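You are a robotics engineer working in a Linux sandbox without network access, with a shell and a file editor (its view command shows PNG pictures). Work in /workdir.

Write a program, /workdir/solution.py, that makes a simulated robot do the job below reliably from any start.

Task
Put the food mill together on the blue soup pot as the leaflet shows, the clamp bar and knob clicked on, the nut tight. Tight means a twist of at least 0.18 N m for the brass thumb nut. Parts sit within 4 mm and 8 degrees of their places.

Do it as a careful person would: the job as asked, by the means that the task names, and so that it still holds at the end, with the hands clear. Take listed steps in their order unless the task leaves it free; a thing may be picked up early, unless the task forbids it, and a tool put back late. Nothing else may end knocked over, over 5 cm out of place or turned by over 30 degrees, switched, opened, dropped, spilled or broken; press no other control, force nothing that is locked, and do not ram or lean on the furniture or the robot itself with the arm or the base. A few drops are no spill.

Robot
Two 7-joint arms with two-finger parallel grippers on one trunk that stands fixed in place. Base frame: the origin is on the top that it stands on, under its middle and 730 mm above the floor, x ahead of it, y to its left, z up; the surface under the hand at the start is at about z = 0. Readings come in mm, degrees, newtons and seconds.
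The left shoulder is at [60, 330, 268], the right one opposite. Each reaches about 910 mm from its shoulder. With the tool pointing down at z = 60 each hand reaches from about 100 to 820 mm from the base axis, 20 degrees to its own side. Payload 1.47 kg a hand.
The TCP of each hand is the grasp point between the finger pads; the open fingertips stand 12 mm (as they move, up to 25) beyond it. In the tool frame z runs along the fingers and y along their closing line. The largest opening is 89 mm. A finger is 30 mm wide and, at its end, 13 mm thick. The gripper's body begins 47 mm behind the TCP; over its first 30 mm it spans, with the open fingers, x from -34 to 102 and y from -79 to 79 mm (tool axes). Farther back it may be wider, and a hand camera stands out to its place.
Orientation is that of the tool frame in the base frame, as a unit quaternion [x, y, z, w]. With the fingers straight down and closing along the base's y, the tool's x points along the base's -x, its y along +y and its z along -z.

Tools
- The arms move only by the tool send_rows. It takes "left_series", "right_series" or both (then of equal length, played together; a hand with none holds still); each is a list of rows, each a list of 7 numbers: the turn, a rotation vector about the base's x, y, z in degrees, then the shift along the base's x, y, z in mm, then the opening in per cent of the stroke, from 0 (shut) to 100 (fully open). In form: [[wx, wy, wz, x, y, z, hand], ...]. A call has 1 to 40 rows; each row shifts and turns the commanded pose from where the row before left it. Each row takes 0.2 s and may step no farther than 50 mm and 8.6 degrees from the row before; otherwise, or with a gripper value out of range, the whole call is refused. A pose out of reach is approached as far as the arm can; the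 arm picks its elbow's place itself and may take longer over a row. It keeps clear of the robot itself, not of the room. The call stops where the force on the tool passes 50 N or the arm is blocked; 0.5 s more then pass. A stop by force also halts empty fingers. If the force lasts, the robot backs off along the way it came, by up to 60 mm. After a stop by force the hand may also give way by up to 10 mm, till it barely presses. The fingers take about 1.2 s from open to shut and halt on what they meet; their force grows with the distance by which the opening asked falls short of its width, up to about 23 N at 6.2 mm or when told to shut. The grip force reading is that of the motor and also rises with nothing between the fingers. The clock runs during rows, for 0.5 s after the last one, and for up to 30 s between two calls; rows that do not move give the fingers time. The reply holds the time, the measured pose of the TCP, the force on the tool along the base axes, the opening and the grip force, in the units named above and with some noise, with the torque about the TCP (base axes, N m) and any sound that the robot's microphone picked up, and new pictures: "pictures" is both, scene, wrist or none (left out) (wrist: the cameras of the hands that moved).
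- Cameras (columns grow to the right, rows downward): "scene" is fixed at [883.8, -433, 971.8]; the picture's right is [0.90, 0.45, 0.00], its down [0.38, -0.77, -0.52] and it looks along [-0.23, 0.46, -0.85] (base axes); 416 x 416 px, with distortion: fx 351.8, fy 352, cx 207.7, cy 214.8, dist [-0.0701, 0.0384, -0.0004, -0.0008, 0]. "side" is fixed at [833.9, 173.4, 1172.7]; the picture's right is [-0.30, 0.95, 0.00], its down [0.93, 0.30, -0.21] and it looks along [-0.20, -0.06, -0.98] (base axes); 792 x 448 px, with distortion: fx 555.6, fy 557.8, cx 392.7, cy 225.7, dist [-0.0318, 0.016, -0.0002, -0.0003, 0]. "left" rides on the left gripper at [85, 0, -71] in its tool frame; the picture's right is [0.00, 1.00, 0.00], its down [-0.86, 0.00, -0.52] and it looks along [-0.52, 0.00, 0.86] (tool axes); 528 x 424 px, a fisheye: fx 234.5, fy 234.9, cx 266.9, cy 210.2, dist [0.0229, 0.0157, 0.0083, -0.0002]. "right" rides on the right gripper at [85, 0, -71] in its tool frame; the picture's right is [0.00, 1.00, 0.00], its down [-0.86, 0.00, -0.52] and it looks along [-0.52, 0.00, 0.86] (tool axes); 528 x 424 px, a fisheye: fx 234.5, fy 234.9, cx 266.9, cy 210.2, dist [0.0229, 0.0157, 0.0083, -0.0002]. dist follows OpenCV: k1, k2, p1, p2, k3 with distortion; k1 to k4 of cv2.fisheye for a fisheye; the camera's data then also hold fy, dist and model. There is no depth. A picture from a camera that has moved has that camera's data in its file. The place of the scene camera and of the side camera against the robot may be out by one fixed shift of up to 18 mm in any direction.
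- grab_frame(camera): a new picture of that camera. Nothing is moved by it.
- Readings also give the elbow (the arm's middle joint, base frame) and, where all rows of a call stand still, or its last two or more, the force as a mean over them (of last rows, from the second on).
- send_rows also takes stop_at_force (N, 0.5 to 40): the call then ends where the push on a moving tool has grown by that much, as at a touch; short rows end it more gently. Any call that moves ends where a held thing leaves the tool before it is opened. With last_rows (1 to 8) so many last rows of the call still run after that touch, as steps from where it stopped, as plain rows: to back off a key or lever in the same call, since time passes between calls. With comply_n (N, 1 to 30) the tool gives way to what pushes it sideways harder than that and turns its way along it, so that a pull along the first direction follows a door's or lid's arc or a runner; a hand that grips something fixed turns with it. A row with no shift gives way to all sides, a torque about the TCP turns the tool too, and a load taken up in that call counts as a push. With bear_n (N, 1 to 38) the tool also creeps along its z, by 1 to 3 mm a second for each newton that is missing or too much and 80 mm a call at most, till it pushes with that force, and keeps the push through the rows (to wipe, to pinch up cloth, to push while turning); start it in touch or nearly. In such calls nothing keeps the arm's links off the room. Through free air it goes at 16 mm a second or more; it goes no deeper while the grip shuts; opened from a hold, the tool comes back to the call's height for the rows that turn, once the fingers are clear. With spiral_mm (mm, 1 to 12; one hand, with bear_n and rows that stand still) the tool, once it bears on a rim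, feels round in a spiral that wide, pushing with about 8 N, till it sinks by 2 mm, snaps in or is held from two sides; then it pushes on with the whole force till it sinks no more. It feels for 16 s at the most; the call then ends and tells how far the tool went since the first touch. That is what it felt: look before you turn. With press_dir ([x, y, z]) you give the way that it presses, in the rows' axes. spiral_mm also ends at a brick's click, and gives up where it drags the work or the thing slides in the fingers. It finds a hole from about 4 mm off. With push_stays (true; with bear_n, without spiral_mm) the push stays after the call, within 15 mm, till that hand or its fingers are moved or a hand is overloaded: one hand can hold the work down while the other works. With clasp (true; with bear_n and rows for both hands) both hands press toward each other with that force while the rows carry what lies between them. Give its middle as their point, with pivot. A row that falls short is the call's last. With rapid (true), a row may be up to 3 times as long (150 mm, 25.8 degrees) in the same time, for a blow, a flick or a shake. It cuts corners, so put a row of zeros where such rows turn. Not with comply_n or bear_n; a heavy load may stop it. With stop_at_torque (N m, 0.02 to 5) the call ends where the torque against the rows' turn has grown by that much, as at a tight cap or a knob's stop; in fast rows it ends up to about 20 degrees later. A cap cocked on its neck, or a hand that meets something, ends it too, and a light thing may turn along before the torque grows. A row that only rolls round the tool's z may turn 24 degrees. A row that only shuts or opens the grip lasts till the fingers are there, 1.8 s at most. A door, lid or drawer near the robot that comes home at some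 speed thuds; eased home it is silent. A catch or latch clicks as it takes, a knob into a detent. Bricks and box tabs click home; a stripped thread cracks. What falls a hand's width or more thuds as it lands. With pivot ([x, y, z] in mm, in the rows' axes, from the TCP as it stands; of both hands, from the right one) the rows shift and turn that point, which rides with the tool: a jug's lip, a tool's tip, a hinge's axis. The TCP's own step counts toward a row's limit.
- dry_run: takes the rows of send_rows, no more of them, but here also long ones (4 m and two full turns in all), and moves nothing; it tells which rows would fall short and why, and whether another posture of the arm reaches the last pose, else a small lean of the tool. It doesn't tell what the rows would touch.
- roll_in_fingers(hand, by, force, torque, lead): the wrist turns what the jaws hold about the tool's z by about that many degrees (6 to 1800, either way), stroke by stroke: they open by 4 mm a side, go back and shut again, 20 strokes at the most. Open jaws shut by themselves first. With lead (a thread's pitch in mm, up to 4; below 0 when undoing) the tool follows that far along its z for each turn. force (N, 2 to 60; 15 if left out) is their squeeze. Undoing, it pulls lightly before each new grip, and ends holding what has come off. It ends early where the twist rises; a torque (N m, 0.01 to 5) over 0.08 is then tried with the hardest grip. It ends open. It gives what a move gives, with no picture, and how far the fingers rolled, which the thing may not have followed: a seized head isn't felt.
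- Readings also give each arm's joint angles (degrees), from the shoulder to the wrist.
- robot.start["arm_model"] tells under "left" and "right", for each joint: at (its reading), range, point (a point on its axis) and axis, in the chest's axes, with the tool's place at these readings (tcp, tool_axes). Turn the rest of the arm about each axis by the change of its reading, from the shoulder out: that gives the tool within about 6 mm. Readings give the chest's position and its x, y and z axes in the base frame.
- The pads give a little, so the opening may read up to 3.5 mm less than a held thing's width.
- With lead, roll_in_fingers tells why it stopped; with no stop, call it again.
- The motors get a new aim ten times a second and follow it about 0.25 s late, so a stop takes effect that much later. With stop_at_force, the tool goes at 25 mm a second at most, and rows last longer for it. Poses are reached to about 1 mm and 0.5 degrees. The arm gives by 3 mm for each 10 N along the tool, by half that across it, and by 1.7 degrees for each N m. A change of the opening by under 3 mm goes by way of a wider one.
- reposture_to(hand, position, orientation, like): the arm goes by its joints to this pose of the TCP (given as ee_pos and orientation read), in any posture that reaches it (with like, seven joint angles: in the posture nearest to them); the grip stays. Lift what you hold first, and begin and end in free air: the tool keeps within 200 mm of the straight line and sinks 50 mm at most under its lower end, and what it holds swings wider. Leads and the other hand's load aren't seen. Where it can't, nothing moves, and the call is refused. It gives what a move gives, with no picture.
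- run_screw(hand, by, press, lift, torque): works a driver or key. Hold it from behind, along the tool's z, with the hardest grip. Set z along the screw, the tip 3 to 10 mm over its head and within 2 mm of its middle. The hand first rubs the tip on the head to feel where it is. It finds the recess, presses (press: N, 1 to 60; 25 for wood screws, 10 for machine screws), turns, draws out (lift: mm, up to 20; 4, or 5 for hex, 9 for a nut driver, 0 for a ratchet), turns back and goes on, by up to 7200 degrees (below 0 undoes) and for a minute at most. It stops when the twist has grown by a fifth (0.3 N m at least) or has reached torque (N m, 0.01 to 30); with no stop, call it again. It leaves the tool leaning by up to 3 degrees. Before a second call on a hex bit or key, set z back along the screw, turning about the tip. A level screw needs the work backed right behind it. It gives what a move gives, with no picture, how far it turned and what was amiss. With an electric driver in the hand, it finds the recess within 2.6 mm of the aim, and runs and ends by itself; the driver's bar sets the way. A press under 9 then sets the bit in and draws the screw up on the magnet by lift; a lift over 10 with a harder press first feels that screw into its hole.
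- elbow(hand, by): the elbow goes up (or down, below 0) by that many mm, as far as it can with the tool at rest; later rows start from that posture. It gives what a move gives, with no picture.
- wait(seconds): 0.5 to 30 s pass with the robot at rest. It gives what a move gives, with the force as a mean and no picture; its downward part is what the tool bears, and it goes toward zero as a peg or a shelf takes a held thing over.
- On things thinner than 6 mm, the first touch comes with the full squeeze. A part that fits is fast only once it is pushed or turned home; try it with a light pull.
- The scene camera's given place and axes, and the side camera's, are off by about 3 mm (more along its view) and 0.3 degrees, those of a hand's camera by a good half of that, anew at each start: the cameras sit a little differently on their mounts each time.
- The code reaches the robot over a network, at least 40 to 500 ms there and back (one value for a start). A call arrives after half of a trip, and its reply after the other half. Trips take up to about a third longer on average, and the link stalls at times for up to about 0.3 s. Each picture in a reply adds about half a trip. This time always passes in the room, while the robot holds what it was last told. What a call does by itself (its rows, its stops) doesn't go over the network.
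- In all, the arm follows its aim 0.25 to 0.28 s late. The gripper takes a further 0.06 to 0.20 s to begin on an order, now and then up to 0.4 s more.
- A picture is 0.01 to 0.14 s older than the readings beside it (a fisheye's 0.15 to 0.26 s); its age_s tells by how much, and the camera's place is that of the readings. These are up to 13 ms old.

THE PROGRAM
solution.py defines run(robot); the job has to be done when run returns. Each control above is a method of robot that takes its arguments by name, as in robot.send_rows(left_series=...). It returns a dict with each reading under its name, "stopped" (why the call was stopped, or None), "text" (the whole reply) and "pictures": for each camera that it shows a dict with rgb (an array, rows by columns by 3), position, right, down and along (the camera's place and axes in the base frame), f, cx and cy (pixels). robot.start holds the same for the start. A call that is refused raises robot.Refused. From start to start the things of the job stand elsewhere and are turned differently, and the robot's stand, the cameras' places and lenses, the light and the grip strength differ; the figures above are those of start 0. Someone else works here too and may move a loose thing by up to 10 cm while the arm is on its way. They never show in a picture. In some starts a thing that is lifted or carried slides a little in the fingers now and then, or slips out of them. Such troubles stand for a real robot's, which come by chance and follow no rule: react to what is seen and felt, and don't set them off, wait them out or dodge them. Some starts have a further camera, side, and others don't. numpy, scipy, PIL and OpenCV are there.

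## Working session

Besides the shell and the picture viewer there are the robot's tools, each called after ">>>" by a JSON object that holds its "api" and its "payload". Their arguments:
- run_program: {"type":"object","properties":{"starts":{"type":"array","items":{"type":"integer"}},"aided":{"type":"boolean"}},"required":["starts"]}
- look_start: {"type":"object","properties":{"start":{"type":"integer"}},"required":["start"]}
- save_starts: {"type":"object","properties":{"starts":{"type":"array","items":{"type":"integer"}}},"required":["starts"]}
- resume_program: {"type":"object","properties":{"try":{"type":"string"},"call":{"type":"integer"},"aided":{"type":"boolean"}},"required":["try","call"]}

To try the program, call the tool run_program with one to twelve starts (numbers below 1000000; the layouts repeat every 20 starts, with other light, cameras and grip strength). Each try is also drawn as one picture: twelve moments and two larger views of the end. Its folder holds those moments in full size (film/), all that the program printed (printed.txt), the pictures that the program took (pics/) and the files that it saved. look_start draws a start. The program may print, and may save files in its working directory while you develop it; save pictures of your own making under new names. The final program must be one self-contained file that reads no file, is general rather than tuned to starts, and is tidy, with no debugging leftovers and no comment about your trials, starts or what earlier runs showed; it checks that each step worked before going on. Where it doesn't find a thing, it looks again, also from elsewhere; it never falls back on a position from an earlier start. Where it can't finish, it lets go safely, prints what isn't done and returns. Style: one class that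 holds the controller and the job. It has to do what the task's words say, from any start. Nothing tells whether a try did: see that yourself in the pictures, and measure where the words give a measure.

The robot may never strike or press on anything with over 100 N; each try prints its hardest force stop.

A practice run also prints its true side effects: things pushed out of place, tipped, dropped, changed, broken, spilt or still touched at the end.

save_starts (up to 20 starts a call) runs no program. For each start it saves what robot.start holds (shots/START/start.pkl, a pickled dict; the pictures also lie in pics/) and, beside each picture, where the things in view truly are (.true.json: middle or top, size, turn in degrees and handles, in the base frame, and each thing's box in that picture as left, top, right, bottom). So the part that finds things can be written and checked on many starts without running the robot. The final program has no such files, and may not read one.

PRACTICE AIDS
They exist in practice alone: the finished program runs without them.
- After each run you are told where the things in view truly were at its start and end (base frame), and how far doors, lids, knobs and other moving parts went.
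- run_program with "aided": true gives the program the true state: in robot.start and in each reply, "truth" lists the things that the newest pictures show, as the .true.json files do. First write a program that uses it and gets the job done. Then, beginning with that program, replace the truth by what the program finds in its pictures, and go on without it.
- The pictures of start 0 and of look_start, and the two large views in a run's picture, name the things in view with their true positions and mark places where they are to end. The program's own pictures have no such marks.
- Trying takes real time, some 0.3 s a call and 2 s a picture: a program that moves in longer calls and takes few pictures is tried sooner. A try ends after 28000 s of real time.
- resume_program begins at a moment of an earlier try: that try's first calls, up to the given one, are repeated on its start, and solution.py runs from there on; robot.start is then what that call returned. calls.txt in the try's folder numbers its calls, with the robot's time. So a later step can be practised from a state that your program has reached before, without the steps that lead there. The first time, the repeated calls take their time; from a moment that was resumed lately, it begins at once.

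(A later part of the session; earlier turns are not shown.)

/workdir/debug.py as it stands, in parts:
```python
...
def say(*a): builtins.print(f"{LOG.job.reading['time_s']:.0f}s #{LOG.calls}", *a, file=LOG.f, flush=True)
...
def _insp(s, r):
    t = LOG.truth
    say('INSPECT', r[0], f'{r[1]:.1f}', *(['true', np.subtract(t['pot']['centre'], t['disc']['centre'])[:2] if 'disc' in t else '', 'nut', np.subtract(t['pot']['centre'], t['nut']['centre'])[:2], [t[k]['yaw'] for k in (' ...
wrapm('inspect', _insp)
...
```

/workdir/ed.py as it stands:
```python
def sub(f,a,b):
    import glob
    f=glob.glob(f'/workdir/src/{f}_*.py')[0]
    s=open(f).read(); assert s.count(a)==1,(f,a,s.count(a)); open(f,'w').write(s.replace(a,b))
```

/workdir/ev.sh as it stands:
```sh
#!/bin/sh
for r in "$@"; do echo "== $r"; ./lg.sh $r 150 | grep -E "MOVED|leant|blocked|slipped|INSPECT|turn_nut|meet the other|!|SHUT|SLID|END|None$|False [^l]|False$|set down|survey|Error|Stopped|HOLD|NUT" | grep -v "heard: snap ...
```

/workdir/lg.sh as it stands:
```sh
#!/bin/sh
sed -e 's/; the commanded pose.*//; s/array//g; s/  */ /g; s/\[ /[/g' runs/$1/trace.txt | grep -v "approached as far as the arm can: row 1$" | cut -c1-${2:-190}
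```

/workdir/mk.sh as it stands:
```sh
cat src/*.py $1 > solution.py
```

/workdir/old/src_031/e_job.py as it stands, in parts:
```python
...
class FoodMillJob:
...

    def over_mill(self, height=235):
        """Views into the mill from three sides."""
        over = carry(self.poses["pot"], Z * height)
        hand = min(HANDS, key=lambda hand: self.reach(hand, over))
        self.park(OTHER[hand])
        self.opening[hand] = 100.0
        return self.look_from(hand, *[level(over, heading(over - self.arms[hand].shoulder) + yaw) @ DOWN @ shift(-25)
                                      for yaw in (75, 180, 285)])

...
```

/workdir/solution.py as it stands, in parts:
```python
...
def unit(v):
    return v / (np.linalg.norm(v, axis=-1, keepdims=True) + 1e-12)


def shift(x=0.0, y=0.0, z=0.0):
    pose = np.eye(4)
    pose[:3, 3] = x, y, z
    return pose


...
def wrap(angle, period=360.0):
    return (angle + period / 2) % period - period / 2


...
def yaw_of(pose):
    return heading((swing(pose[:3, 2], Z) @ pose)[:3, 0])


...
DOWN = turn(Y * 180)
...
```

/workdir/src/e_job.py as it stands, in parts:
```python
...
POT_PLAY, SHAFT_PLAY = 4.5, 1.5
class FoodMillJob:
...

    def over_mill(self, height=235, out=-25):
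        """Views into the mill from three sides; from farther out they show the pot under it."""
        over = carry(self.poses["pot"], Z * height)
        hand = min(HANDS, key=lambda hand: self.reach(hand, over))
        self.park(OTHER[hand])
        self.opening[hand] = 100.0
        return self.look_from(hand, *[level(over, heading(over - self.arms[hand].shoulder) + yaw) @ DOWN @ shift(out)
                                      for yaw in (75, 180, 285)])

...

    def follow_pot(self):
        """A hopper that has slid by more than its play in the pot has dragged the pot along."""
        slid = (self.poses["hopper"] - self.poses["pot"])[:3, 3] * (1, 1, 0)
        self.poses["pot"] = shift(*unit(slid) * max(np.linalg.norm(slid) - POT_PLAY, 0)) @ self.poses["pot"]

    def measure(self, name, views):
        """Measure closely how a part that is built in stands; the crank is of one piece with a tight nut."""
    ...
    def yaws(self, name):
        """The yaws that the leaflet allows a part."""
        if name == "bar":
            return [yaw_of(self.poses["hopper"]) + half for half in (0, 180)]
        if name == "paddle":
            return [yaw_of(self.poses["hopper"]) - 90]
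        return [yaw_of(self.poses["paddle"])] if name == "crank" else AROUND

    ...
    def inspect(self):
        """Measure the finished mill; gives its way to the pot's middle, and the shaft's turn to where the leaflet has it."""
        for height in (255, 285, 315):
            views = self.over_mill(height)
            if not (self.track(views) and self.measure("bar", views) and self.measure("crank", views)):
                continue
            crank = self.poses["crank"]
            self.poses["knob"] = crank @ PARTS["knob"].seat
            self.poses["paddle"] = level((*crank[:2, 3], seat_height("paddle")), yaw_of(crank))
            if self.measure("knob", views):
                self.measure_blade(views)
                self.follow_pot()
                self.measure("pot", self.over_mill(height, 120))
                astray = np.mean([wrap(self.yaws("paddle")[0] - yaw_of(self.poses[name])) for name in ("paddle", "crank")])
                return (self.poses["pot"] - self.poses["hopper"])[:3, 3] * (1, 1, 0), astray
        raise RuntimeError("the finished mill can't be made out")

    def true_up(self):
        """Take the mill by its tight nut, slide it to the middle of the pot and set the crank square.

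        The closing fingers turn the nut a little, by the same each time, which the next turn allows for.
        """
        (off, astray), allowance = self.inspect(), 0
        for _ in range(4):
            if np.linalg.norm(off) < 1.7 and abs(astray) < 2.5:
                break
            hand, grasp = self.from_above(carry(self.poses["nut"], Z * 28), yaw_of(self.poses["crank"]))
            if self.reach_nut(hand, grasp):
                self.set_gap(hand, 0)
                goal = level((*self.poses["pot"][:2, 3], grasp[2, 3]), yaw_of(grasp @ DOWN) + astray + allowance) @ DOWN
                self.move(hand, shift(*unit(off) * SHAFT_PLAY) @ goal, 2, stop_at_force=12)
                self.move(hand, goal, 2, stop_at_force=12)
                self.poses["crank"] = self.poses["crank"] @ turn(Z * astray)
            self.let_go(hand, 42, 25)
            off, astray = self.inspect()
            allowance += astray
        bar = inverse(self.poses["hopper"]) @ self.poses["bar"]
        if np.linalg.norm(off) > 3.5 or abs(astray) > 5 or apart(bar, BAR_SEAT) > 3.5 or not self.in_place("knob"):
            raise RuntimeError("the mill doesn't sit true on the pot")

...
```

```bash
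cd /workdir; cat > e22.py <<'EOF'
from ed import sub
sub('e','''    def over_mill(self, height=235, out=-25):
        """Views into the mill from three sides; from farther out they show the pot under it."""
''','''    def over_mill(self, height=235):
        """Views into the mill from three sides."""
''')
sub('e','''@ DOWN @ shift(out)
''','''@ DOWN @ shift(-25)
''')
sub('e','''                self.measure("pot", self.over_mill(height, 120))
                astray = np.mean([wrap(self.yaws("paddle")[0] - yaw_of(self.poses[name])) for name in ("paddle", "crank")])
                return (self.poses["pot"] - self.poses["hopper"])[:3, 3] * (1, 1, 0), astray
''','''                return np.mean([wrap(self.yaws("paddle")[0] - yaw_of(self.poses[name])) for name in ("paddle", "crank")])
''')
sub('e','''        """Measure the finished mill; gives its way to the pot's middle, and the shaft's turn to where the leaflet has it."""
''','''        """Measure the finished mill; gives the shaft's turn to where the leaflet has it."""
''')
sub('e','''    def follow_pot(self):
        """A hopper that has slid by more than its play in the pot has dragged the pot along."""
        slid = (self.poses["hopper"] - self.poses["pot"])[:3, 3] * (1, 1, 0)
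''','''    def off_centre(self, name):
        return (self.poses[name] - self.poses["pot"])[:3, 3] * (1, 1, 0)

    def centred(self, within):
        return all(np.linalg.norm(self.off_centre(name)) < within for name in ("hopper", "crank"))

    def follow_pot(self):
        """A hopper that has slid by more than its play in the pot has dragged the pot along."""
        slid = self.off_centre("hopper")
''')
sub('e','''        (off, astray), allowance = self.inspect(), 0
        for _ in range(4):
            if np.linalg.norm(off) < 1.7 and abs(astray) < 2.5:
''','''        astray, allowance = self.inspect(), 0
        for _ in range(4):
            if self.centred(1.8) and abs(astray) < 2.5:
''')
sub('e','''shift(*unit(off) * SHAFT_PLAY) @ goal''','''shift(*unit(self.off_centre("hopper")) * -SHAFT_PLAY) @ goal''')
sub('e','''            off, astray = self.inspect()
''','''            astray = self.inspect()
''')
sub('e','''        if np.linalg.norm(off) > 3.5 or abs(astray) > 5''','''        if not self.centred(3.5) or abs(astray) > 5''')
s=open('debug.py').read()
s=s.replace("""say('INSPECT', r[0], f'{r[1]:.1f}',""","""say('INSPECT', -s.off_centre('hopper')[:2], -s.off_centre('crank')[:2], f'{r:.1f}',""")
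open('debug.py','w').write(s)
EOF
python e22.py; sed -n '/def inspect/,/def finish/p' src/e_job.py; sh mk.sh debug.py; python -m pyflakes solution.py 2>/dev/null | head
```

```text
    def inspect(self):
        """Measure the finished mill; gives the shaft's turn to where the leaflet has it."""
        for height in (255, 285, 315):
            views = self.over_mill(height)
            if not (self.track(views) and self.measure("bar", views) and self.measure("crank", views)):
                continue
            crank = self.poses["crank"]
            self.poses["knob"] = crank @ PARTS["knob"].seat
            self.poses["paddle"] = level((*crank[:2, 3], seat_height("paddle")), yaw_of(crank))
            if self.measure("knob", views):
                self.measure_blade(views)
                self.follow_pot()
                return np.mean([wrap(self.yaws("paddle")[0] - yaw_of(self.poses[name])) for name in ("paddle", "crank")])
        raise RuntimeError("the finished mill can't be made out")

    def true_up(self):
        """Take the mill by its tight nut, slide it to the middle of the pot and set the crank square.

        The closing fingers turn the nut a little, by the same each time, which the next turn allows for.
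        """
        astray, allowance = self.inspect(), 0
        for _ in range(4):
            if self.centred(1.8) and abs(astray) < 2.5:
                break
            hand, grasp = self.from_above(carry(self.poses["nut"], Z * 28), yaw_of(self.poses["crank"]))
            if self.reach_nut(hand, grasp):
                self.set_gap(hand, 0)
                goal = level((*self.poses["pot"][:2, 3], grasp[2, 3]), yaw_of(grasp @ DOWN) + astray + allowance) @ DOWN
                self.move(hand, shift(*unit(self.off_centre("hopper")) * -SHAFT_PLAY) @ goal, 2, stop_at_force=12)
                self.move(hand, goal, 2, stop_at_force=12)
                self.poses["crank"] = self.poses["crank"] @ turn(Z * astray)
            self.let_go(hand, 42, 25)
            astray = self.inspect()
            allowance += astray
        bar = inverse(self.poses["hopper"]) @ self.poses["bar"]
        if not self.centred(3.5) or abs(astray) > 5 or apart(bar, BAR_SEAT) > 3.5 or not self.in_place("knob"):
            raise RuntimeError("the mill doesn't sit true on the pot")

    def build(self):
        for nearer in (0, 120, -90):
            views = self.survey(nearer)
            if self.map_counter(views):
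                break
        else:
            raise RuntimeError("the counter can't be made out")
        self.take_stock(views)
        self.find("pot")
        self.built.append("pot")
        self.make_room()
        for name in PARTS:
            self.put_on(name)
            self.built.append(name)
            self.failed_grasps.clear()
            self.secure()
            print(f"The {name} is on.")
            self.bring_back()
            if name == "nut":
                self.tighten()
                print("The nut is tight.")
        self.true_up()
        self.secure()

    def finish(self):
```

>>> {"api": "run_program", "payload": {"starts": [45,48,50,58,42,52], "aided": true}}

```text
start 45: the program ran to its end; ended at 1168 s after 489 calls; force stops 0; side effects: none; picture: runs/035_start45/film.png
truly, at the start (base frame, mm): enamel soup pot middle [441.0, 9.0, 45.0], turned 6.0 degrees; mill hopper middle [471.0, -402.0, 44.0], turned 21.0 degrees; sieve disc middle [444.0, 222.0, 22.0], turned 92.0 degrees; mill paddle middle [515.0, 397.0, 65.0], turned -59.0 degrees; coil spring middle [618.0, -207.0, 24.0], turned -149.0 degrees; crank arm middle [458.0, 124.0, 15.0], turned 179.0 degrees; clamp bar middle [685.0, 375.0, 16.0], turned -93.0 degrees; brass thumb nut middle [643.0, -33.0, 8.0], turned -127.0 degrees; crank knob middle [636.0, 58.0, 19.0], turned 110.0 degrees; leaflet middle [211.0, 5.0, 133.0], turned 87.0 degrees; beech board middle [505.0, 300.0, 15.0], turned 92.0 degrees; beech board middle [526.0, -326.0, 5.0], turned 81.0 degrees
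truly, at the end (base frame, mm): enamel soup pot middle [440.0, 9.0, 45.0], turned 6.0 degrees; mill hopper middle [405.0, 29.0, 105.0], turned 151.0 degrees; sieve disc middle [440.0, 9.0, 87.0], turned 92.0 degrees; mill paddle middle [440.0, 9.0, 133.0], turned 58.0 degrees; coil spring middle [440.0, 9.0, 124.0], turned -159.0 degrees; crank arm middle [454.0, 36.0, 180.0], turned 62.0 degrees; clamp bar middle [441.0, 9.0, 147.0], turned -30.0 degrees; brass thumb nut middle [440.0, 9.0, 187.0], turned 130.0 degrees; crank knob middle [468.0, 64.0, 189.0], turned 114.0 degrees; beech board middle [526.0, -325.0, 5.0], turned 81.0 degrees; beech board middle [505.0, 300.0, 15.0], turned 92.0 degrees
The nut is tight.
The food mill is put together.

start 48: the program ran to its end; ended at 1063 s after 474 calls; force stops 0; side effects: none; picture: runs/035_start48/film.png
truly, at the start (base frame, mm): enamel soup pot middle [456.0, 93.0, 45.0], turned -172.0 degrees; mill hopper middle [473.0, -284.0, 44.0], turned -89.0 degrees; sieve disc middle [439.0, 267.0, 22.0], turned 8.0 degrees; mill paddle middle [536.0, 484.0, 65.0], turned 82.0 degrees; coil spring middle [695.0, -179.0, 15.0], turned -27.0 degrees; crank arm middle [688.0, 383.0, 15.0], turned 89.0 degrees; clamp bar middle [700.0, 167.0, 16.0], turned 101.0 degrees; brass thumb nut middle [599.0, -360.0, 17.0], turned -142.0 degrees; crank knob middle [629.0, 55.0, 19.0], turned -110.0 degrees; beech board middle [520.0, 340.0, 15.0], turned 90.0 degrees; leaflet middle [245.0, 148.0, 133.0], turned 89.0 degrees; beech board middle [517.0, -273.0, 5.0], turned 91.0 degrees
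truly, at the end (base frame, mm): enamel soup pot middle [456.0, 93.0, 45.0], turned -172.0 degrees; mill hopper middle [496.0, 102.0, 105.0], turned 14.0 degrees; sieve disc middle [456.0, 93.0, 87.0], turned 12.0 degrees; mill paddle middle [456.0, 93.0, 133.0], turned -79.0 degrees; coil spring middle [457.0, 93.0, 124.0], turned -37.0 degrees; crank arm middle [465.0, 64.0, 180.0], turned -73.0 degrees; clamp bar middle [456.0, 92.0, 147.0], turned 14.0 degrees; brass thumb nut middle [457.0, 93.0, 188.0], turned 103.0 degrees; crank knob middle [474.0, 34.0, 189.0], turned -98.0 degrees; beech board middle [517.0, -273.0, 5.0], turned 91.0 degrees; beech board middle [519.0, 340.0, 15.0], turned 90.0 degrees
The nut is tight.
The food mill is put together.

start 50: the program ran to its end; ended at 1002 s after 468 calls; force stops 0; side effects: none; picture: runs/035_start50/film.png
truly, at the start (base frame, mm): enamel soup pot middle [627.0, -37.0, 45.0], turned 145.0 degrees; mill hopper middle [495.0, -409.0, 44.0], turned -93.0 degrees; sieve disc middle [445.0, 107.0, 22.0], turned -173.0 degrees; mill paddle middle [415.0, 370.0, 65.0], turned 62.0 degrees; coil spring middle [458.0, -171.0, 15.0], turned -25.0 degrees; crank arm middle [679.0, 203.0, 24.0], turned -138.0 degrees; clamp bar middle [575.0, 372.0, 20.0], turned -62.0 degrees; brass thumb nut middle [429.0, -105.0, 8.0], turned 73.0 degrees; crank knob middle [512.0, -187.0, 28.0], turned 140.0 degrees; leaflet middle [237.0, -150.0, 133.0], turned 85.0 degrees; beech board middle [539.0, -326.0, 5.0], turned 99.0 degrees; beech board middle [537.0, 241.0, 15.0], turned 91.0 degrees
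truly, at the end (base frame, mm): enamel soup pot middle [627.0, -37.0, 45.0], turned 145.0 degrees; mill hopper middle [586.0, -36.0, 105.0], turned -180.0 degrees; sieve disc middle [627.0, -36.0, 87.0], turned -167.0 degrees; mill paddle middle [626.0, -37.0, 133.0], turned 86.0 degrees; coil spring middle [627.0, -37.0, 124.0], turned -43.0 degrees; crank arm middle [625.0, -7.0, 180.0], turned 92.0 degrees; clamp bar middle [627.0, -36.0, 147.0], turned 0.0 degrees; brass thumb nut middle [626.0, -37.0, 187.0], turned -56.0 degrees; crank knob middle [624.0, 25.0, 189.0], turned 149.0 degrees; beech board middle [539.0, -326.0, 5.0], turned 99.0 degrees; beech board middle [537.0, 241.0, 15.0], turned 91.0 degrees; leaflet middle [237.0, -150.0, 133.0], turned 85.0 degrees
The nut is tight.
The food mill is put together.

start 58: the program ran to its end; ended at 1178 s after 470 calls; force stops 0; side effects: none; picture: runs/035_start58/film.png
truly, at the start (base frame, mm): enamel soup pot middle [660.0, -37.0, 45.0], turned 162.0 degrees; mill hopper middle [432.0, -402.0, 44.0], turned 178.0 degrees; sieve disc middle [486.0, 70.0, 19.0], turned 87.0 degrees; mill paddle middle [417.0, 365.0, 65.0], turned 66.0 degrees; coil spring middle [682.0, -393.0, 10.0], turned -90.0 degrees; crank arm middle [696.0, 253.0, 21.0], turned 163.0 degrees; clamp bar middle [576.0, 261.0, 25.0], turned 96.0 degrees; brass thumb nut middle [605.0, -473.0, 17.0], turned -53.0 degrees; crank knob middle [505.0, -75.0, 19.0], turned -86.0 degrees; leaflet middle [212.0, 16.0, 133.0], turned 92.0 degrees; beech board middle [532.0, 256.0, 15.0], turned 96.0 degrees; beech board middle [519.0, -350.0, 5.0], turned 86.0 degrees
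truly, at the end (base frame, mm): enamel soup pot middle [659.0, -35.0, 45.0], turned 161.0 degrees; mill hopper middle [630.0, -65.0, 105.0], turned -136.0 degrees; sieve disc middle [659.0, -37.0, 87.0], turned 85.0 degrees; mill paddle middle [660.0, -37.0, 133.0], turned 130.0 degrees; coil spring middle [659.0, -38.0, 124.0], turned 105.0 degrees; crank arm middle [637.0, -16.0, 180.0], turned 137.0 degrees; clamp bar middle [659.0, -37.0, 147.0], turned 42.0 degrees; brass thumb nut middle [660.0, -37.0, 187.0], turned -176.0 degrees; crank knob middle [615.0, 6.0, 189.0], turned -56.0 degrees; beech board middle [519.0, -350.0, 5.0], turned 86.0 degrees; beech board middle [532.0, 256.0, 15.0], turned 96.0 degrees
The nut is tight.
The food mill is put together.

start 42: the program ran to its end; ended at 1148 s after 591 calls; force stops 0; side effects: none; picture: runs/035_start42/film.png
truly, at the start (base frame, mm): enamel soup pot middle [498.0, -75.0, 45.0], turned 96.0 degrees; mill hopper middle [469.0, -352.0, 44.0], turned -96.0 degrees; sieve disc middle [535.0, 110.0, 22.0], turned -156.0 degrees; mill paddle middle [410.0, 339.0, 66.0], turned 59.0 degrees; coil spring middle [647.0, -301.0, 24.0], turned -159.0 degrees; crank arm middle [679.0, 8.0, 15.0], turned -153.0 degrees; clamp bar middle [642.0, 345.0, 20.0], turned 3.0 degrees; brass thumb nut middle [651.0, -461.0, 14.0], turned -100.0 degrees; crank knob middle [628.0, -91.0, 19.0], turned -161.0 degrees; beech board middle [533.0, 253.0, 15.0], turned 91.0 degrees; leaflet middle [204.0, -51.0, 133.0], turned 95.0 degrees; beech board middle [515.0, -347.0, 5.0], turned 84.0 degrees
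truly, at the end (base frame, mm): enamel soup pot middle [498.0, -75.0, 45.0], turned 96.0 degrees; mill hopper middle [460.0, -86.0, 105.0], turned -165.0 degrees; sieve disc middle [499.0, -77.0, 87.0], turned -151.0 degrees; mill paddle middle [498.0, -77.0, 133.0], turned 106.0 degrees; coil spring middle [498.0, -77.0, 124.0], turned -160.0 degrees; crank arm middle [490.0, -47.0, 178.0], turned 106.0 degrees; clamp bar middle [499.0, -76.0, 147.0], turned 14.0 degrees; brass thumb nut middle [498.0, -76.0, 188.0], turned -174.0 degrees; crank knob middle [628.0, -91.0, 19.0], turned -161.0 degrees; beech board middle [515.0, -347.0, 5.0], turned 84.0 degrees; beech board middle [533.0, 253.0, 15.0], turned 91.0 degrees
The nut slipped out of the fingers.
The nut slipped out of the fingers.
Stopped: the nut won't go in its place. Not done: putting the nut on, putting the knob on, tightening the nut, setting the mill true.

start 52: the program ran to its end; ended at 1137 s after 460 calls; force stops 0; side effects: none; picture: runs/035_start52/film.png
truly, at the start (base frame, mm): enamel soup pot middle [466.0, 54.0, 45.0], turned 91.0 degrees; mill hopper middle [418.0, -332.0, 44.0], turned -170.0 degrees; sieve disc middle [435.0, 302.0, 22.0], turned -169.0 degrees; mill paddle middle [532.0, 483.0, 65.0], turned -156.0 degrees; coil spring middle [676.0, -61.0, 15.0], turned -73.0 degrees; crank arm middle [598.0, 159.0, 18.0], turned -15.0 degrees; clamp bar middle [694.0, 200.0, 16.0], turned 94.0 degrees; brass thumb nut middle [475.0, -124.0, 17.0], turned -61.0 degrees; crank knob middle [440.0, -187.0, 28.0], turned 29.0 degrees; beech board middle [524.0, -268.0, 5.0], turned 97.0 degrees; beech board middle [525.0, 334.0, 15.0], turned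 89.0 degrees; leaflet middle [208.0, 33.0, 133.0], turned 103.0 degrees; pepper shaker middle [550.0, -700.0, 44.0], turned 70.0 degrees
truly, at the end (base frame, mm): enamel soup pot middle [466.0, 54.0, 45.0], turned 91.0 degrees; mill hopper middle [506.0, 42.0, 105.0], turned -17.0 degrees; sieve disc middle [467.0, 54.0, 87.0], turned -173.0 degrees; mill paddle middle [466.0, 54.0, 133.0], turned -109.0 degrees; coil spring middle [466.0, 53.0, 124.0], turned -89.0 degrees; crank arm middle [459.0, 24.0, 180.0], turned -102.0 degrees; clamp bar middle [467.0, 54.0, 147.0], turned 163.0 degrees; brass thumb nut middle [466.0, 54.0, 187.0], turned -178.0 degrees; crank knob middle [453.0, -6.0, 189.0], turned 40.0 degrees; beech board middle [524.0, -268.0, 5.0], turned 97.0 degrees; beech board middle [525.0, 334.0, 15.0], turned 89.0 degrees
The nut is tight.
The food mill is put together.
```

```bash
cd /workdir; ./lg.sh 035_start42 200 | sed -n '/crank is on/,$p' | grep -v "steer\|blade"
```

```text
488s #232 >> The crank is on.
514s #245 search nut 0.63 [647. -459.9 5.1] y-41.0 t29.2 [err [-0.2 0.2 -2.1] y-100 t30]
514s #245 APPROACH nut right final=True cost 13.4 w26.6 gap 42.6 grip [-7.4 0. 28.1] pitch 20 goalyaw -15 j [12 37 -30 94 22 54 -15]
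530s #252 grip True moved(tool) [0.9 -0.8 0.5] [0.2 1.1 -1.9] [0.68, 0.68, 0.65, 0.65] gap 28.3 [err [-0. 0.3 -0.6] y-101 t29]
530s #252 pick_up True gap 28.3
536s #254 ! heard: thud
536s #254 ! stopped in row 8 (right hand): the held thing left the tool
537s #255 >> The nut slipped out of the fingers.
540s #257 set down
561s #271 survey (0,)
561s #271 track True [0.5] [0. 0. 0.] [err [-0.1 0.5 -0.6] y96 t0]
561s #271 search knob 0.62 [633.3 -86.3 -3.1] y-0.1 t11.2 [err [2.6 2.2 -3.5] y-161 t0]
561s #271 search nut 0.59 [592.2 -280.9 23.3] y163.6 t101.4 [err [1.8 -0.8 -0.2] y-105 t90]
586s #280 search nut 0.72 [591.2 -280.2 21.8] y166.1 t93.1 [err [0.7 -0.3 -0.6] y-105 t90]
586s #280 APPROACH nut right final=True cost 21.8 w26.6 gap 42.6 grip [-21.6 0. 7.8] pitch 90 goalyaw 105 j [12 2 -6 142 -75 13 93]
609s #292 grip True moved(tool) [0.9 -0.5 1. ] [0.9 3.4 -0.7] [0.68, 0.68, 0.69, 0.62] gap 28.0 [err [0.4 -0.3 -0.7] y-104 t90]
609s #292 pick_up True gap 28.0
622s #299 grip True moved(tool) [0.3 -0.1 0. ] [0.4 1.4 0.3] [0.76, 0.76, 0.75, 0.73] gap 28.0 [err [0. 1.2 0.2] y-166 t179]
622s #299 track True [0.45] [0. 0. 0.] [err [-0.1 0.5 -0.6] y96 t0]
622s #299 measure paddle True [0.12, 0.22, 0.22] [498.1 -76.8 76.2] y105.2 t0.4 [err [0. -0.2 0.5] y105 t1]
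628s #303 guarded False left [0.9 0.3 9.1] F [-0.5, -0.4, 0.4] part [498.8 -77.2 190.1] y105.0 t0.4
630s #305 guarded False left [-0.3 0.1 9. ] F [-0.3, -0.9, 0.6] part [497.4 -77.6 190. ] y105.0 t0.4
631s #306 grip True moved(tool) [0.3 -0.1 -0.3] [0.3 -0. 0.4] [0.79, 0.78, 0.76, 0.76] gap 28.0 [err [-0.5 1.1 0.1] y-167 t179]
633s #308 guarded False left [-0.2 -0.2 9.3] F [-0.2, 0.2, 0.4] part [497.8 -78.9 190.4] y105.2 t0.6
636s #310 lower True [497.7 -76.4 181. ] y105.0 t0.4 aim [497.9 -77.5 185. ] y105.0 t0.4
645s #316 track True [0.56] [0. 0. 0.] [err [-0.1 0.5 -0.6] y96 t0]
645s #316 SITS nut False [0.69, 0.7] [498.1 -76.3 180.2] y105.0 t4.1 off [0.7 -0.4 -4.8] [err [-0.1 1.2 0. ] y-167 t176]
657s #322 search nut 0.75 171.2781028792378 [498.5 -77.5 180.1] y104.9 t7.1 [err [0.1 0.4 -0.1] y-167 t176]
657s #322 APPROACH nut right final=True cost 8.0 w26.6 gap 42.6 grip [0. -0. 26.4] pitch 0 goalyaw 105 j [19 6 14 104 -6 70 -86]
671s #330 grip True moved(tool) [0.4 -0.1 0.2] [0.1 1.9 0. ] [0.77, 0.77, 0.76, 0.49] gap 27.5 [err [-0.5 0.4 -0. ] y-167 t176]
671s #330 pick_up True gap 27.5
677s #334 grip True moved(tool) [-0. -0. 0.1] [0. 0.5 0. ] [0.76, 0.75, 0.73, 0.73] gap 27.5 [err [-0.6 0.1 -0.3] y-171 t178]
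677s #334 track True [0.51] [0. 0. 0.] [err [-0.1 0.5 -0.6] y96 t0]
677s #334 measure paddle True [0.24, 0.25, 0.22] [497.9 -76.2 76. ] y105.6 t0.1 [err [-0.1 0.7 0.4] y106 t0]
683s #338 lower True [498.1 -75.8 180.8] y105.1 t0.2 aim [497.8 -76.3 185. ] y105.0 t0.1
693s #344 track True [0.52] [0. 0. 0.] [err [-0.1 0.5 -0.6] y96 t0]
693s #344 SITS nut False [0.66, 0.67] [498.7 -77.1 179.3] y105.1 t5.0 off [0.9 -0.4 -5.7] [err [0.4 -0.5 -0.9] y-171 t176]
701s #348 search nut 0.71 170.16515661196817 [498.7 -77.4 179.6] y105.0 t7.5 [err [0.5 -0.4 -0.7] y-171 t176]
701s #348 APPROACH nut right final=True cost 8.0 w26.6 gap 42.6 grip [0. -0. 26.4] pitch 0 goalyaw 105 j [18 7 15 104 -7 70 -78]
716s #356 grip True moved(tool) [0.7 -0.3 0.1] [-0.1 2.7 -0.1] [0.72, 0.71, 0.71, 0.49] gap 28.2 [err [-0.1 -0.2 -0.6] y-171 t176]
716s #356 pick_up True gap 28.2
720s #358 ! stopped in row 1 (right hand): the held thing left the tool
720s #358 >> The nut slipped out of the fingers.
723s #360 set down
742s #370 survey (0,)
742s #370 track True [0.48] [0. 0. 0.] [err [-0.1 0.5 -0.6] y96 t0]
742s #370 search knob 0.65 [633.7 -85.7 -4. ] y-0.1 t12.2 [err [2.8 2.5 -4.5] y-161 t0]
742s #370 search nut 0.06 [452.9 -185.3 17.7] y88.1 t91.0 [err [-82.9 -109.5 -138.5] y-175 t180]
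779s #386 track True [0.5] [0. 0. 0.] [err [-0.1 0.5 -0.6] y96 t0]
779s #386 search nut 0.06 [612.9 -77.9 -0.6] y-0.0 t7.3 [err [76.4 -10.7 -148.9] y-175 t180]
779s #386 search nut 0.04 76 [534.6 -102.9 81.3] y-135.5 t32.1 [err [-4.5 -37.6 -68.1] y-175 t180]
779s #386 search nut 0.05 92 [551.3 -92.8 102.2] y145.9 t89.7 [err [8.9 -20.4 -53.8] y-175 t180]
779s #386 search nut 0.52 144 [535.3 -67.9 148.1] y135.6 t0.0 [err [-0.7 0.1 -0.1] y-175 t180]
805s #392 search nut 0.68 140.11260077853268 [535.6 -67.9 147.6] y135.6 t0.0 [err [-0.4 0.2 -0.6] y-175 t180]
805s #392 APPROACH nut right final=True cost 7.0 w26.6 gap 42.6 grip [0. 0. 24.9] pitch 0 goalyaw 0 j [23 14 7 100 -2 66 4]
819s #399 grip True moved(tool) [0.4 0.3 -0.2] [-0. -0.5 0. ] [0.74, 0.75, 0.74, 0.74] gap 28.1 [err [0.4 0.1 -1. ] y-175 t180]
819s #399 pick_up True gap 28.1
825s #403 grip True moved(tool) [0.3 0.1 0. ] [-0. 0.5 0. ] [0.71, 0.71, 0.69, 0.68] gap 28.1 [err [0.4 -0.4 -0.4] y-179 t179]
825s #403 track True [0.49] [0. 0. 0.] [err [-0.1 0.5 -0.6] y96 t0]
825s #403 measure paddle True [0.16, 0.22, 0.21] [498.2 -76.7 75.9] y105.7 t0.1 [err [0.1 0.3 0.3] y106 t0]
832s #407 lower True [498.1 -76.6 180.4] y-0.0 t0.3 aim [498. -76.7 185. ] y-0.0 t0.1
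841s #413 track True [0.51] [0. 0. 0.] [err [-0.1 0.5 -0.6] y96 t0]
841s #413 SITS nut False [0.66, 0.69] [497.4 -76.7 179.1] y-0.0 t2.0 off [-0.8 -0.2 -5.9] [err [-0.7 0.6 -1.1] y-179 t176]
849s #417 search nut 0.67 170.64304371167353 [497.5 -76.6 179.2] y-0.1 t0.0 [err [-0.5 0.4 -1. ] y-179 t176]
849s #417 APPROACH nut right final=True cost 7.7 w26.6 gap 42.6 grip [-0. -0. 26.4] pitch 0 goalyaw 90 j [24 6 8 104 -3 70 21]
863s #424 grip True moved(tool) [-0. 0.1 -0.2] [-0.1 -0.2 -0. ] [0.78, 0.76, 0.75, 0.74] gap 27.0 [err [-0. 0.3 -1.1] y-175 t180]
863s #424 pick_up True gap 27.0
869s #428 grip True moved(tool) [0.6 0.1 3.3] [-0. 1.3 -0. ] [0.78, 0.78, 0.76, 0.74] gap 27.0 [err [-0.3 0.1 -0.2] y180 t178]
869s #428 track True [0.47] [0. 0. 0.] [err [-0.1 0.5 -0.6] y96 t0]
869s #428 measure paddle True [0.14, 0.21, 0.22] [498.3 -76.8 75.6] y106.1 t0.3 [err [0.1 0.4 -0.1] y106 t0]
876s #432 lower True [497.6 -76.9 180.9] y90.0 t0.4 aim [497.9 -76.5 185. ] y90.0 t0.3
885s #438 track True [0.53] [0. 0. 0.] [err [-0.1 0.5 -0.6] y96 t0]
885s #438 SITS nut False [0.68, 0.69] [497.8 -77.1 179.5] y90.0 t2.9 off [-0.1 -0.4 -5.5] [err [-0.4 0.3 -0.7] y-180 t176]
893s #442 search nut 0.70 170.87515324431803 [497.3 -76.4 178.9] y90.0 t0.0 [err [-0.7 0.6 -1.3] y-180 t176]
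893s #442 APPROACH nut right final=True cost 7.0 w26.6 gap 42.6 grip [-0. -0. 24.9] pitch 0 goalyaw 105 j [24 7 9 104 -4 71 31]
908s #449 grip True moved(tool) [0. -0.2 -0.9] [-0.3 -0.2 0. ] [0.77, 0.15, 0.74, 0.74] gap 28.0 [err [0.1 -0.2 -0.6] y-180 t179]
908s #449 pick_up True gap 28.0
913s #453 grip True moved(tool) [-0.2 -0. 0.1] [-0.2 -0.2 -0. ] [0.72, 0.72, 0.7, 0.69] gap 28.0 [err [0. 0.3 -1.2] y-178 t179]
913s #453 track True [0.5] [0. 0. 0.] [err [-0.1 0.5 -0.6] y96 t0]
913s #453 measure paddle True [0.18, 0.22, 0.22] [498.3 -76.7 75.7] y106.0 t0.5 [err [-0.2 0.2 0. ] y106 t0]
920s #457 lower True [497.3 -76.8 180.7] y105.1 t0.4 aim [497.4 -76.8 185. ] y105.0 t0.5
928s #463 track True [0.5] [0. 0. 0.] [err [-0.1 0.5 -0.6] y96 t0]
928s #463 SITS nut False [0.67, 0.69] [497.2 -76.3 178.6] y105.1 t1.8 off [-0. 0.4 -6.4] [err [-0.9 -0. -1.6] y-177 t176]
938s #467 search nut 0.68 170.13952892544066 [497.2 -76. 178.4] y134.0 t0.0 [err [-0.8 -0. -1.8] y-177 t176]
938s #467 APPROACH nut right final=True cost 8.6 w26.6 gap 42.6 grip [0. -0. 27.9] pitch 0 goalyaw 90 j [22 5 10 105 -3 70 16]
954s #474 grip True moved(tool) [-0. -0.4 -0.8] [0.1 -0.3 0. ] [0.73, 0.17, 0.7, 0.73] gap 28.1 [err [0.1 -0.2 -1.7] y-177 t179]
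954s #474 pick_up True gap 28.1
959s #478 grip True moved(tool) [0.1 0. -0.1] [-0.4 -0. 0. ] [0.71, 0.7, 0.69, 0.68] gap 28.1 [err [0.2 0.1 -0.6] y178 t179]
959s #478 track True [0.5] [0. 0. 0.] [err [-0.1 0.5 -0.6] y96 t0]
959s #478 measure paddle True [0.17, 0.24, 0.24] [498.1 -76.6 75.8] y106.0 t0.2 [err [-0.1 0.3 0.1] y106 t0]
966s #482 lower True [498.1 -76.6 181.2] y89.7 t0.2 aim [497.7 -76.7 185. ] y90.0 t0.2
974s #488 track True [0.51] [0. 0. 0.] [err [-0.1 0.5 -0.6] y96 t0]
974s #488 SITS nut False [0.66, 0.67] [498.7 -77. 179.9] y89.7 t2.2 off [0.8 -0.1 -5.1] [err [0.6 0.3 -0.3] y178 t176]
982s #492 search nut 0.67 171.39975732805866 [497.9 -76.5 179.2] y0.0 t0.0 [err [-0.1 0.5 -1. ] y178 t176]
982s #492 APPROACH nut right final=True cost 7.7 w26.6 gap 42.6 grip [-0. -5. 24.9] pitch 0 goalyaw 105 j [21 7 11 103 -3 71 17]
997s #499 grip True moved(tool) [-0.1 0. -0.1] [-0. -0.6 -0.1] [0.79, 0.79, 0.76, 0.77] gap 27.8 [err [-0. -0.3 -1.4] y178 t180]
997s #499 pick_up True gap 27.8
1002s #503 grip True moved(tool) [-0.1 0. 0. ] [-0. -0.1 0. ] [0.76, 0.76, 0.73, 0.73] gap 27.8 [err [0.1 -0.1 -1.4] y175 t179]
1002s #503 track True [0.52] [0. 0. 0.] [err [-0.1 0.5 -0.6] y96 t0]
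1002s #503 measure paddle True [0.16, 0.23, 0.22] [498.3 -76.6 75.8] y105.9 t0.4 [err [-0.1 0.5 0.2] y106 t0]
1008s #507 lower True [498.2 -76. 181.1] y105.4 t0.1 aim [497.6 -76.3 185. ] y105.0 t0.4
1017s #513 track True [0.53] [0. 0. 0.] [err [-0.1 0.5 -0.6] y96 t0]
1017s #513 SITS nut False [0.68, 0.7] [498. -76.2 179. ] y105.4 t2.4 off [0.5 0.3 -6. ] [err [-0.1 0.1 -1.2] y175 t176]
1025s #517 search nut 0.69 170.46950278934008 [497.6 -76. 178.6] y-0.0 t0.0 [err [-0.3 -0. -1.6] y175 t176]
1025s #517 APPROACH nut right final=True cost 8.6 w26.6 gap 42.6 grip [0. -0. 27.9] pitch 0 goalyaw 105 j [21 7 12 103 -4 71 11]
1039s #524 grip True moved(tool) [0.1 0.2 -0.6] [-0.3 -0.5 0.1] [0.78, 0.77, 0.76, 0.76] gap 27.4 [err [-0.6 0.2 -0.9] y173 t179]
1039s #524 pick_up True gap 27.4
1045s #528 grip True moved(tool) [0.2 0.1 -0.2] [-0.1 0.1 0. ] [0.78, 0.76, 0.75, 0.74] gap 27.4 [err [0.4 -0.1 -0.4] y-180 t179]
1045s #528 track True [0.49] [0. 0. 0.] [err [-0.1 0.5 -0.6] y96 t0]
1045s #528 measure paddle True [0.17, 0.19, 0.19] [498.2 -76.6 75.7] y105.9 t0.2 [err [-0. 0.4 0.1] y106 t0]
1051s #532 lower True [498.1 -76.6 180.7] y104.9 t0.2 aim [497.8 -76.6 185. ] y105.0 t0.2
1059s #538 track True [0.56] [0. 0. 0.] [err [-0.1 0.5 -0.6] y96 t0]
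1059s #538 SITS nut False [0.67, 0.68] [498. -76.7 179.2] y104.9 t2.3 off [-0. -0.2 -5.8] [err [-0. -0.3 -1. ] y179 t176]
1066s #542 search nut 0.70 170.66739185968746 [497.8 -76.6 179.2] y104.9 t0.0 [err [-0.2 -0.6 -1. ] y179 t176]
1066s #542 APPROACH nut right final=True cost 6.8 w26.6 gap 42.6 grip [0. -0. 23.4] pitch 0 goalyaw 90 j [20 7 12 103 -4 71 9]
1080s #549 grip True moved(tool) [0.1 -0.4 -0.6] [-0.2 -0.4 -0.1] [0.73, 0.14, 0.73, 0.7] gap 28.1 [err [-0.2 0.5 -1.6] y179 t179]
1080s #549 pick_up True gap 28.1
1086s #553 grip True moved(tool) [-0.1 -0.1 0. ] [-0.2 -0.1 -0. ] [0.7, 0.7, 0.68, 0.68] gap 28.1 [err [-0.3 -0.1 -1. ] y179 t179]
1086s #553 track True [0.47] [0. 0. 0.] [err [-0.1 0.5 -0.6] y96 t0]
1086s #553 measure paddle True [0.16, 0.19, 0.19] [498.3 -76.7 75.7] y105.8 t0.3 [err [-0.1 0.4 0.1] y106 t0]
1092s #557 lower True [497.5 -76.2 180.8] y89.9 t0.5 aim [497.6 -76.6 185. ] y90.0 t0.3
1101s #563 track True [0.51] [0. 0. 0.] [err [-0.1 0.5 -0.6] y96 t0]
1101s #563 SITS nut False [0.66, 0.67] [498.2 -76.6 179.7] y89.9 t2.7 off [0.1 -0.2 -5.3] [err [0.1 -0.2 -0.5] y179 t176]
1108s #567 search nut 0.68 171.10768531975623 [497.3 -76.3 178.6] y89.8 t0.0 [err [-0.7 -0.3 -1.6] y179 t176]
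1108s #567 APPROACH nut right final=True cost 8.5 w26.6 gap 42.6 grip [0. 5. 26.4] pitch 0 goalyaw 105 j [20 7 12 103 -5 71 19]
1122s #574 grip True moved(tool) [0. -0.8 -1.3] [-0.1 -0.1 -2.9] [0.76, 0.15, 0.73, 0.74] gap 27.6 [err [0.1 -0.5 -0.3] y-179 t179]
1122s #574 pick_up True gap 27.6
1128s #578 grip True moved(tool) [0.1 -0.1 -0. ] [-0.4 0.1 -0.5] [0.8, 0.8, 0.78, 0.78] gap 27.6 [err [0.4 -0. -0.9] y-175 t179]
1128s #578 track True [0.51] [0. 0. 0.] [err [-0.1 0.5 -0.6] y96 t0]
1128s #578 measure paddle True [0.19, 0.22, 0.22] [498.2 -76.6 75.8] y105.9 t0.2 [err [0. 0.4 0.2] y106 t0]
1134s #582 lower True [497.5 -76.3 180.4] y104.9 t0.1 aim [497.9 -76.5 185. ] y105.0 t0.2
1143s #588 track True [0.51] [0. 0. 0.] [err [-0.1 0.5 -0.6] y96 t0]
1143s #588 SITS nut False [0.68, 0.69] [497.6 -76.5 179.6] y104.9 t2.8 off [-0.3 -0.3 -5.4] [err [-0.5 -0.1 -0.7] y-174 t176]
1143s #588 >> Stopped: the nut won't go in its place. Not done: putting the nut on, putting the knob on, tightening the nut, setting the mill true.
1148s #591 END ['pot', 'hopper', 'disc', 'paddle', 'spring', 'bar', 'crank'] cpu 344 elbow-wall 182 j1 6.7 steps 18
```

```bash
cd /workdir; ./ev.sh 035_start45 035_start48 035_start50 035_start58 035_start52 | cut -c1-160
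```

```text
== 035_start45
20s #12 survey (0,)
448s #198 MOVED crank [458.0, 124.0, 15.0] [528.0, 100.0, 15.0] 0
456s #203 pick_up False gap 24.0
644s #292 HOLD True left 6.0 gap 8.1 [19. 29. -18. 108. 68. 101. 37.]
662s #303 NUT before p62 c-p+0 n-p+165 nz193.0 cz178.0 ct4 pt0 h150.0
737s #320 NUT before p59 c-p+0 n-p+167 nz191.0 cz178.0 ct4 pt0 h150.0
813s #337 NUT before p57 c-p+0 n-p+169 nz189.0 cz178.0 ct4 pt0 h149.0
888s #354 NUT before p54 c-p+4 n-p+170 nz188.0 cz180.0 ct1 pt1 h149.0
925s #361 turn_nut 720 181.0 holder F [0.4, 1.3, 2.7]
938s #370 NUT before p53 c-p+4 n-p+71 nz187.0 cz180.0 ct1 pt1 h150.0
964s #377 turn_nut 720 48.0 holder F [0.2, -0.7, 1.1]
978s #387 NUT done True p53 c-p+4 n-p+71 nz187.0 cz180.0 ct1 pt1 h150.0
1065s #434 INSPECT [2. -1.2] [3.3 -2.2] 9.8 true [2. -2.] nut [3. -3.] [150.0, 49.0, 53.0]
1109s #458 INSPECT [-0.7 0.8] [-0.9 0.9] -3.1 true [-1. 0.] nut [-2. 0.] [151.0, 62.0, 66.0]
1153s #482 INSPECT [-0.4 0.7] [1.2 0.5] 0.1 true [0. 0.] nut [0. 0.] [151.0, 58.0, 62.0]
1153s #482 NUT end p58 c-p+4 n-p+72 nz187.0 cz180.0 ct0 pt0 h151.0
1168s #489 END ['pot', 'hopper', 'disc', 'paddle', 'spring', 'bar', 'crank', 'nut', 'knob'] cpu 268 elbow-wall 223 j1 0.3 steps 14
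10
== 035_start48
20s #14 survey (0,)
342s #158 MOVED bar [700.0, 167.0, 16.0] [699.0, 113.0, 16.0] 0
342s #158 guarded True left [-0.3 -0.6 2.7] F [0.8, 0.2, -0.1] None
347s #161 MOVED bar [700.0, 113.0, 16.0] [711.0, 115.0, 16.0] 0
350s #163 pick_up False gap 42.6
456s #221 guarded False left [0.3 0.8 3.1] F [0.9, 0.4, 0.2] None
566s #281 guarded True left [-0.9 1.3 -2.7] F [0.3, -0.3, 0.0] None
568s #283 HOLD True right 6.0 gap 7.9 [14. 23. 2. 116. 80. 78. 42.]
584s #293 NUT before p-74 c-p+0 n-p-63 nz193.0 cz178.0 ct4 pt0 h16.0
657s #310 NUT before p-78 c-p+1 n-p-54 nz191.0 cz179.0 ct3 pt0 h16.0
731s #327 NUT before p-78 c-p+2 n-p-48 nz190.0 cz179.0 ct3 pt0 h16.0
804s #344 NUT before p-81 c-p+5 n-p-44 nz188.0 cz180.0 ct1 pt1 h16.0
840s #351 turn_nut 720 181.0 holder F [-1.3, -0.3, 0.9]
843s #353 ! stopped in row 1 (right hand): the held thing left the tool
853s #360 NUT before p-85 c-p+5 n-p-179 nz187.0 cz180.0 ct0 pt0 h14.0
875s #367 turn_nut 720 28.0 holder F [0.1, 0.0, 0.1]
887s #376 NUT done True p-85 c-p+5 n-p-179 nz187.0 cz180.0 ct0 pt0 h14.0
970s #423 INSPECT [-2.4 -1.7] [-3.1 -1.9] 5.9 true [-3. -2.] nut [-4. -1.] [14.0, -85.0, -80.0]
1010s #446 INSPECT [-2. -1.6] [-1.1 -2.2] -1.3 true [-2. -2.] nut [-2. -2.] [14.0, -78.0, -72.0]
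1051s #469 INSPECT [-0.1 0. ] [0.1 -0.7] -0.4 true [0. 0.] nut [-1. 0.] [14.0, -79.0, -73.0]
1051s #469 NUT end p-79 c-p+6 n-p-178 nz188.0 cz180.0 ct0 pt0 h14.0
1063s #474 END ['pot', 'hopper', 'disc', 'paddle', 'spring', 'bar', 'crank', 'nut', 'knob'] cpu 228 elbow-wall 290 j1 -4.4 steps 13
12
== 035_start50
16s #12 survey (0,)
521s #272 HOLD True left 6.5 gap 7.9 [4. 33. 5. 101. 84. 71. 48.]
536s #283 NUT before p92 c-p+0 n-p-24 nz193.0 cz178.0 ct4 pt0 h-179.0
608s #300 NUT before p87 c-p+2 n-p-17 nz191.0 cz179.0 ct3 pt0 h-179.0
679s #317 NUT before p86 c-p+2 n-p-12 nz190.0 cz179.0 ct3 pt0 h-179.0
750s #334 NUT before p82 c-p+6 n-p-4 nz188.0 cz180.0 ct1 pt1 h-179.0
786s #341 turn_nut 720 224.0 holder F [0.3, -0.1, 1.2]
790s #344 ! stopped in row 3 (left hand): the held thing left the tool
802s #353 NUT before p81 c-p+6 n-p-141 nz187.0 cz180.0 ct0 pt0 h180.0
825s #360 turn_nut 720 55.0 holder F [0.2, -0.8, -0.1]
828s #363 ! stopped in row 3 (left hand): the held thing left the tool
837s #370 NUT done True p82 c-p+6 n-p-142 nz187.0 cz180.0 ct0 pt0 h-180.0
915s #416 INSPECT [2.2 -0.4] [2.8 -0.4] 5.0 true [3. -1.] nut [3. -1.] [-180.0, 82.0, 88.0]
954s #440 INSPECT [-0.4 -0.2] [0. 0.2] -3.0 true [0. -1.] nut [0. -1.] [-180.0, 90.0, 96.0]
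992s #464 INSPECT [-0.1 -0.1] [0.7 0.8] 1.4 true [0. -1.] nut [1. 0.] [-180.0, 86.0, 92.0]
992s #464 NUT end p86 c-p+6 n-p-142 nz187.0 cz180.0 ct0 pt0 h-180.0
1002s #468 END ['pot', 'hopper', 'disc', 'paddle', 'spring', 'bar', 'crank', 'nut', 'knob'] cpu 233 elbow-wall 207 j1 -6.8 steps 11
14
== 035_start58
15s #10 survey (0,)
281s #114 APPROACH spring right final=False cost 33.2 w19.6 gap 28.6 grip [-22.3 -6. 15. ] pitch 90 goalyaw 2 j [-10 42 -4 80 19 63 -24]
314s #116 MOVED spring [682.0, -393.0, 10.0] [694.0, -428.0, 10.0] 90
317s #117 MOVED spring [694.0, -428.0, 10.0] [705.0, -458.0, 10.0] 90
323s #121 pick_up False gap 28.7
685s #291 HOLD True left 9.7 gap 8.2 [10. 26. 3. 113. 100. 60. 43.]
702s #302 NUT before p135 c-p+0 n-p+166 nz193.0 cz178.0 ct5 pt0 h-136.0
777s #319 NUT before p130 c-p+1 n-p+179 nz192.0 cz179.0 ct3 pt0 h-136.0
852s #336 NUT before p129 c-p+1 n-p-172 nz190.0 cz179.0 ct3 pt0 h-135.0
927s #353 NUT before p125 c-p+6 n-p-168 nz188.0 cz180.0 ct1 pt1 h-135.0
964s #360 turn_nut 720 191.0 holder F [0.3, 0.7, 3.5]
976s #369 NUT before p123 c-p+7 n-p+56 nz188.0 cz180.0 ct1 pt1 h-136.0
1002s #376 turn_nut 720 52.0 holder F [0.6, 0.9, 2.3]
1016s #386 NUT done True p122 c-p+6 n-p+53 nz188.0 cz180.0 ct1 pt1 h-136.0
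1123s #442 INSPECT [3.5 -2.5] [3.8 -2.3] 15.6 true [3. 0.] nut [3. 0.] [-136.0, 115.0, 122.0]
1168s #466 INSPECT [0.7 -0.8] [0. -0.1] 0.7 true [0. 2.] nut [-1. 2.] [-136.0, 130.0, 137.0]
1168s #466 NUT end p130 c-p+7 n-p+54 nz187.0 cz180.0 ct0 pt0 h-136.0
1178s #470 END ['pot', 'hopper', 'disc', 'paddle', 'spring', 'bar', 'crank', 'nut', 'knob'] cpu 568 elbow-wall 190 j1 0.8 steps 14
7
== 035_start52
23s #14 survey (0,)
68s #23 APPROACH hopper None
98s #37 survey (0,)
378s #147 guarded True left [1.1 2.4 0.8] F [-0.9, 1.2, 0.6] None
460s #187 guarded False left [-0.1 0.9 3.7] F [-0.4, -0.1, 0.5] None
650s #287 HOLD True right 6.4 gap 8.0 [29. -0. -8. 147. 113. 58. 32.]
667s #297 NUT before p-105 c-p+0 n-p+50 nz193.0 cz178.0 ct4 pt0 h-16.0
744s #314 NUT before p-113 c-p+6 n-p+60 nz192.0 cz180.0 ct0 pt0 h-16.0
820s #331 NUT before p-114 c-p+6 n-p+63 nz190.0 cz180.0 ct0 pt0 h-16.0
897s #348 NUT before p-115 c-p+6 n-p+65 nz188.0 cz180.0 ct0 pt0 h-16.0
935s #356 turn_nut 720 171.0 holder F [-0.3, -0.5, -0.7]
949s #365 NUT before p-115 c-p+6 n-p-70 nz187.0 cz180.0 ct0 pt0 h-17.0
976s #373 turn_nut 720 45.0 holder F [-0.7, 0.7, 0.0]
989s #382 NUT done True p-116 c-p+6 n-p-70 nz187.0 cz180.0 ct0 pt0 h-17.0
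1079s #430 INSPECT [-2. 2.1] [-1.5 2.8] 5.9 true [-2. 2.] nut [-2. 3.] [-17.0, -116.0, -109.0]
1124s #454 INSPECT [-0.5 -0. ] [0.5 -0.6] -1.7 true [-1. 0.] nut [0. 0.] [-17.0, -109.0, -102.0]
1124s #454 NUT end p-109 c-p+7 n-p-69 nz187.0 cz180.0 ct0 pt0 h-17.0
1137s #460 END ['pot', 'hopper', 'disc', 'paddle', 'spring', 'bar', 'crank', 'nut', 'knob'] cpu 308 elbow-wall 275 j1 13.6 steps 26
9
```

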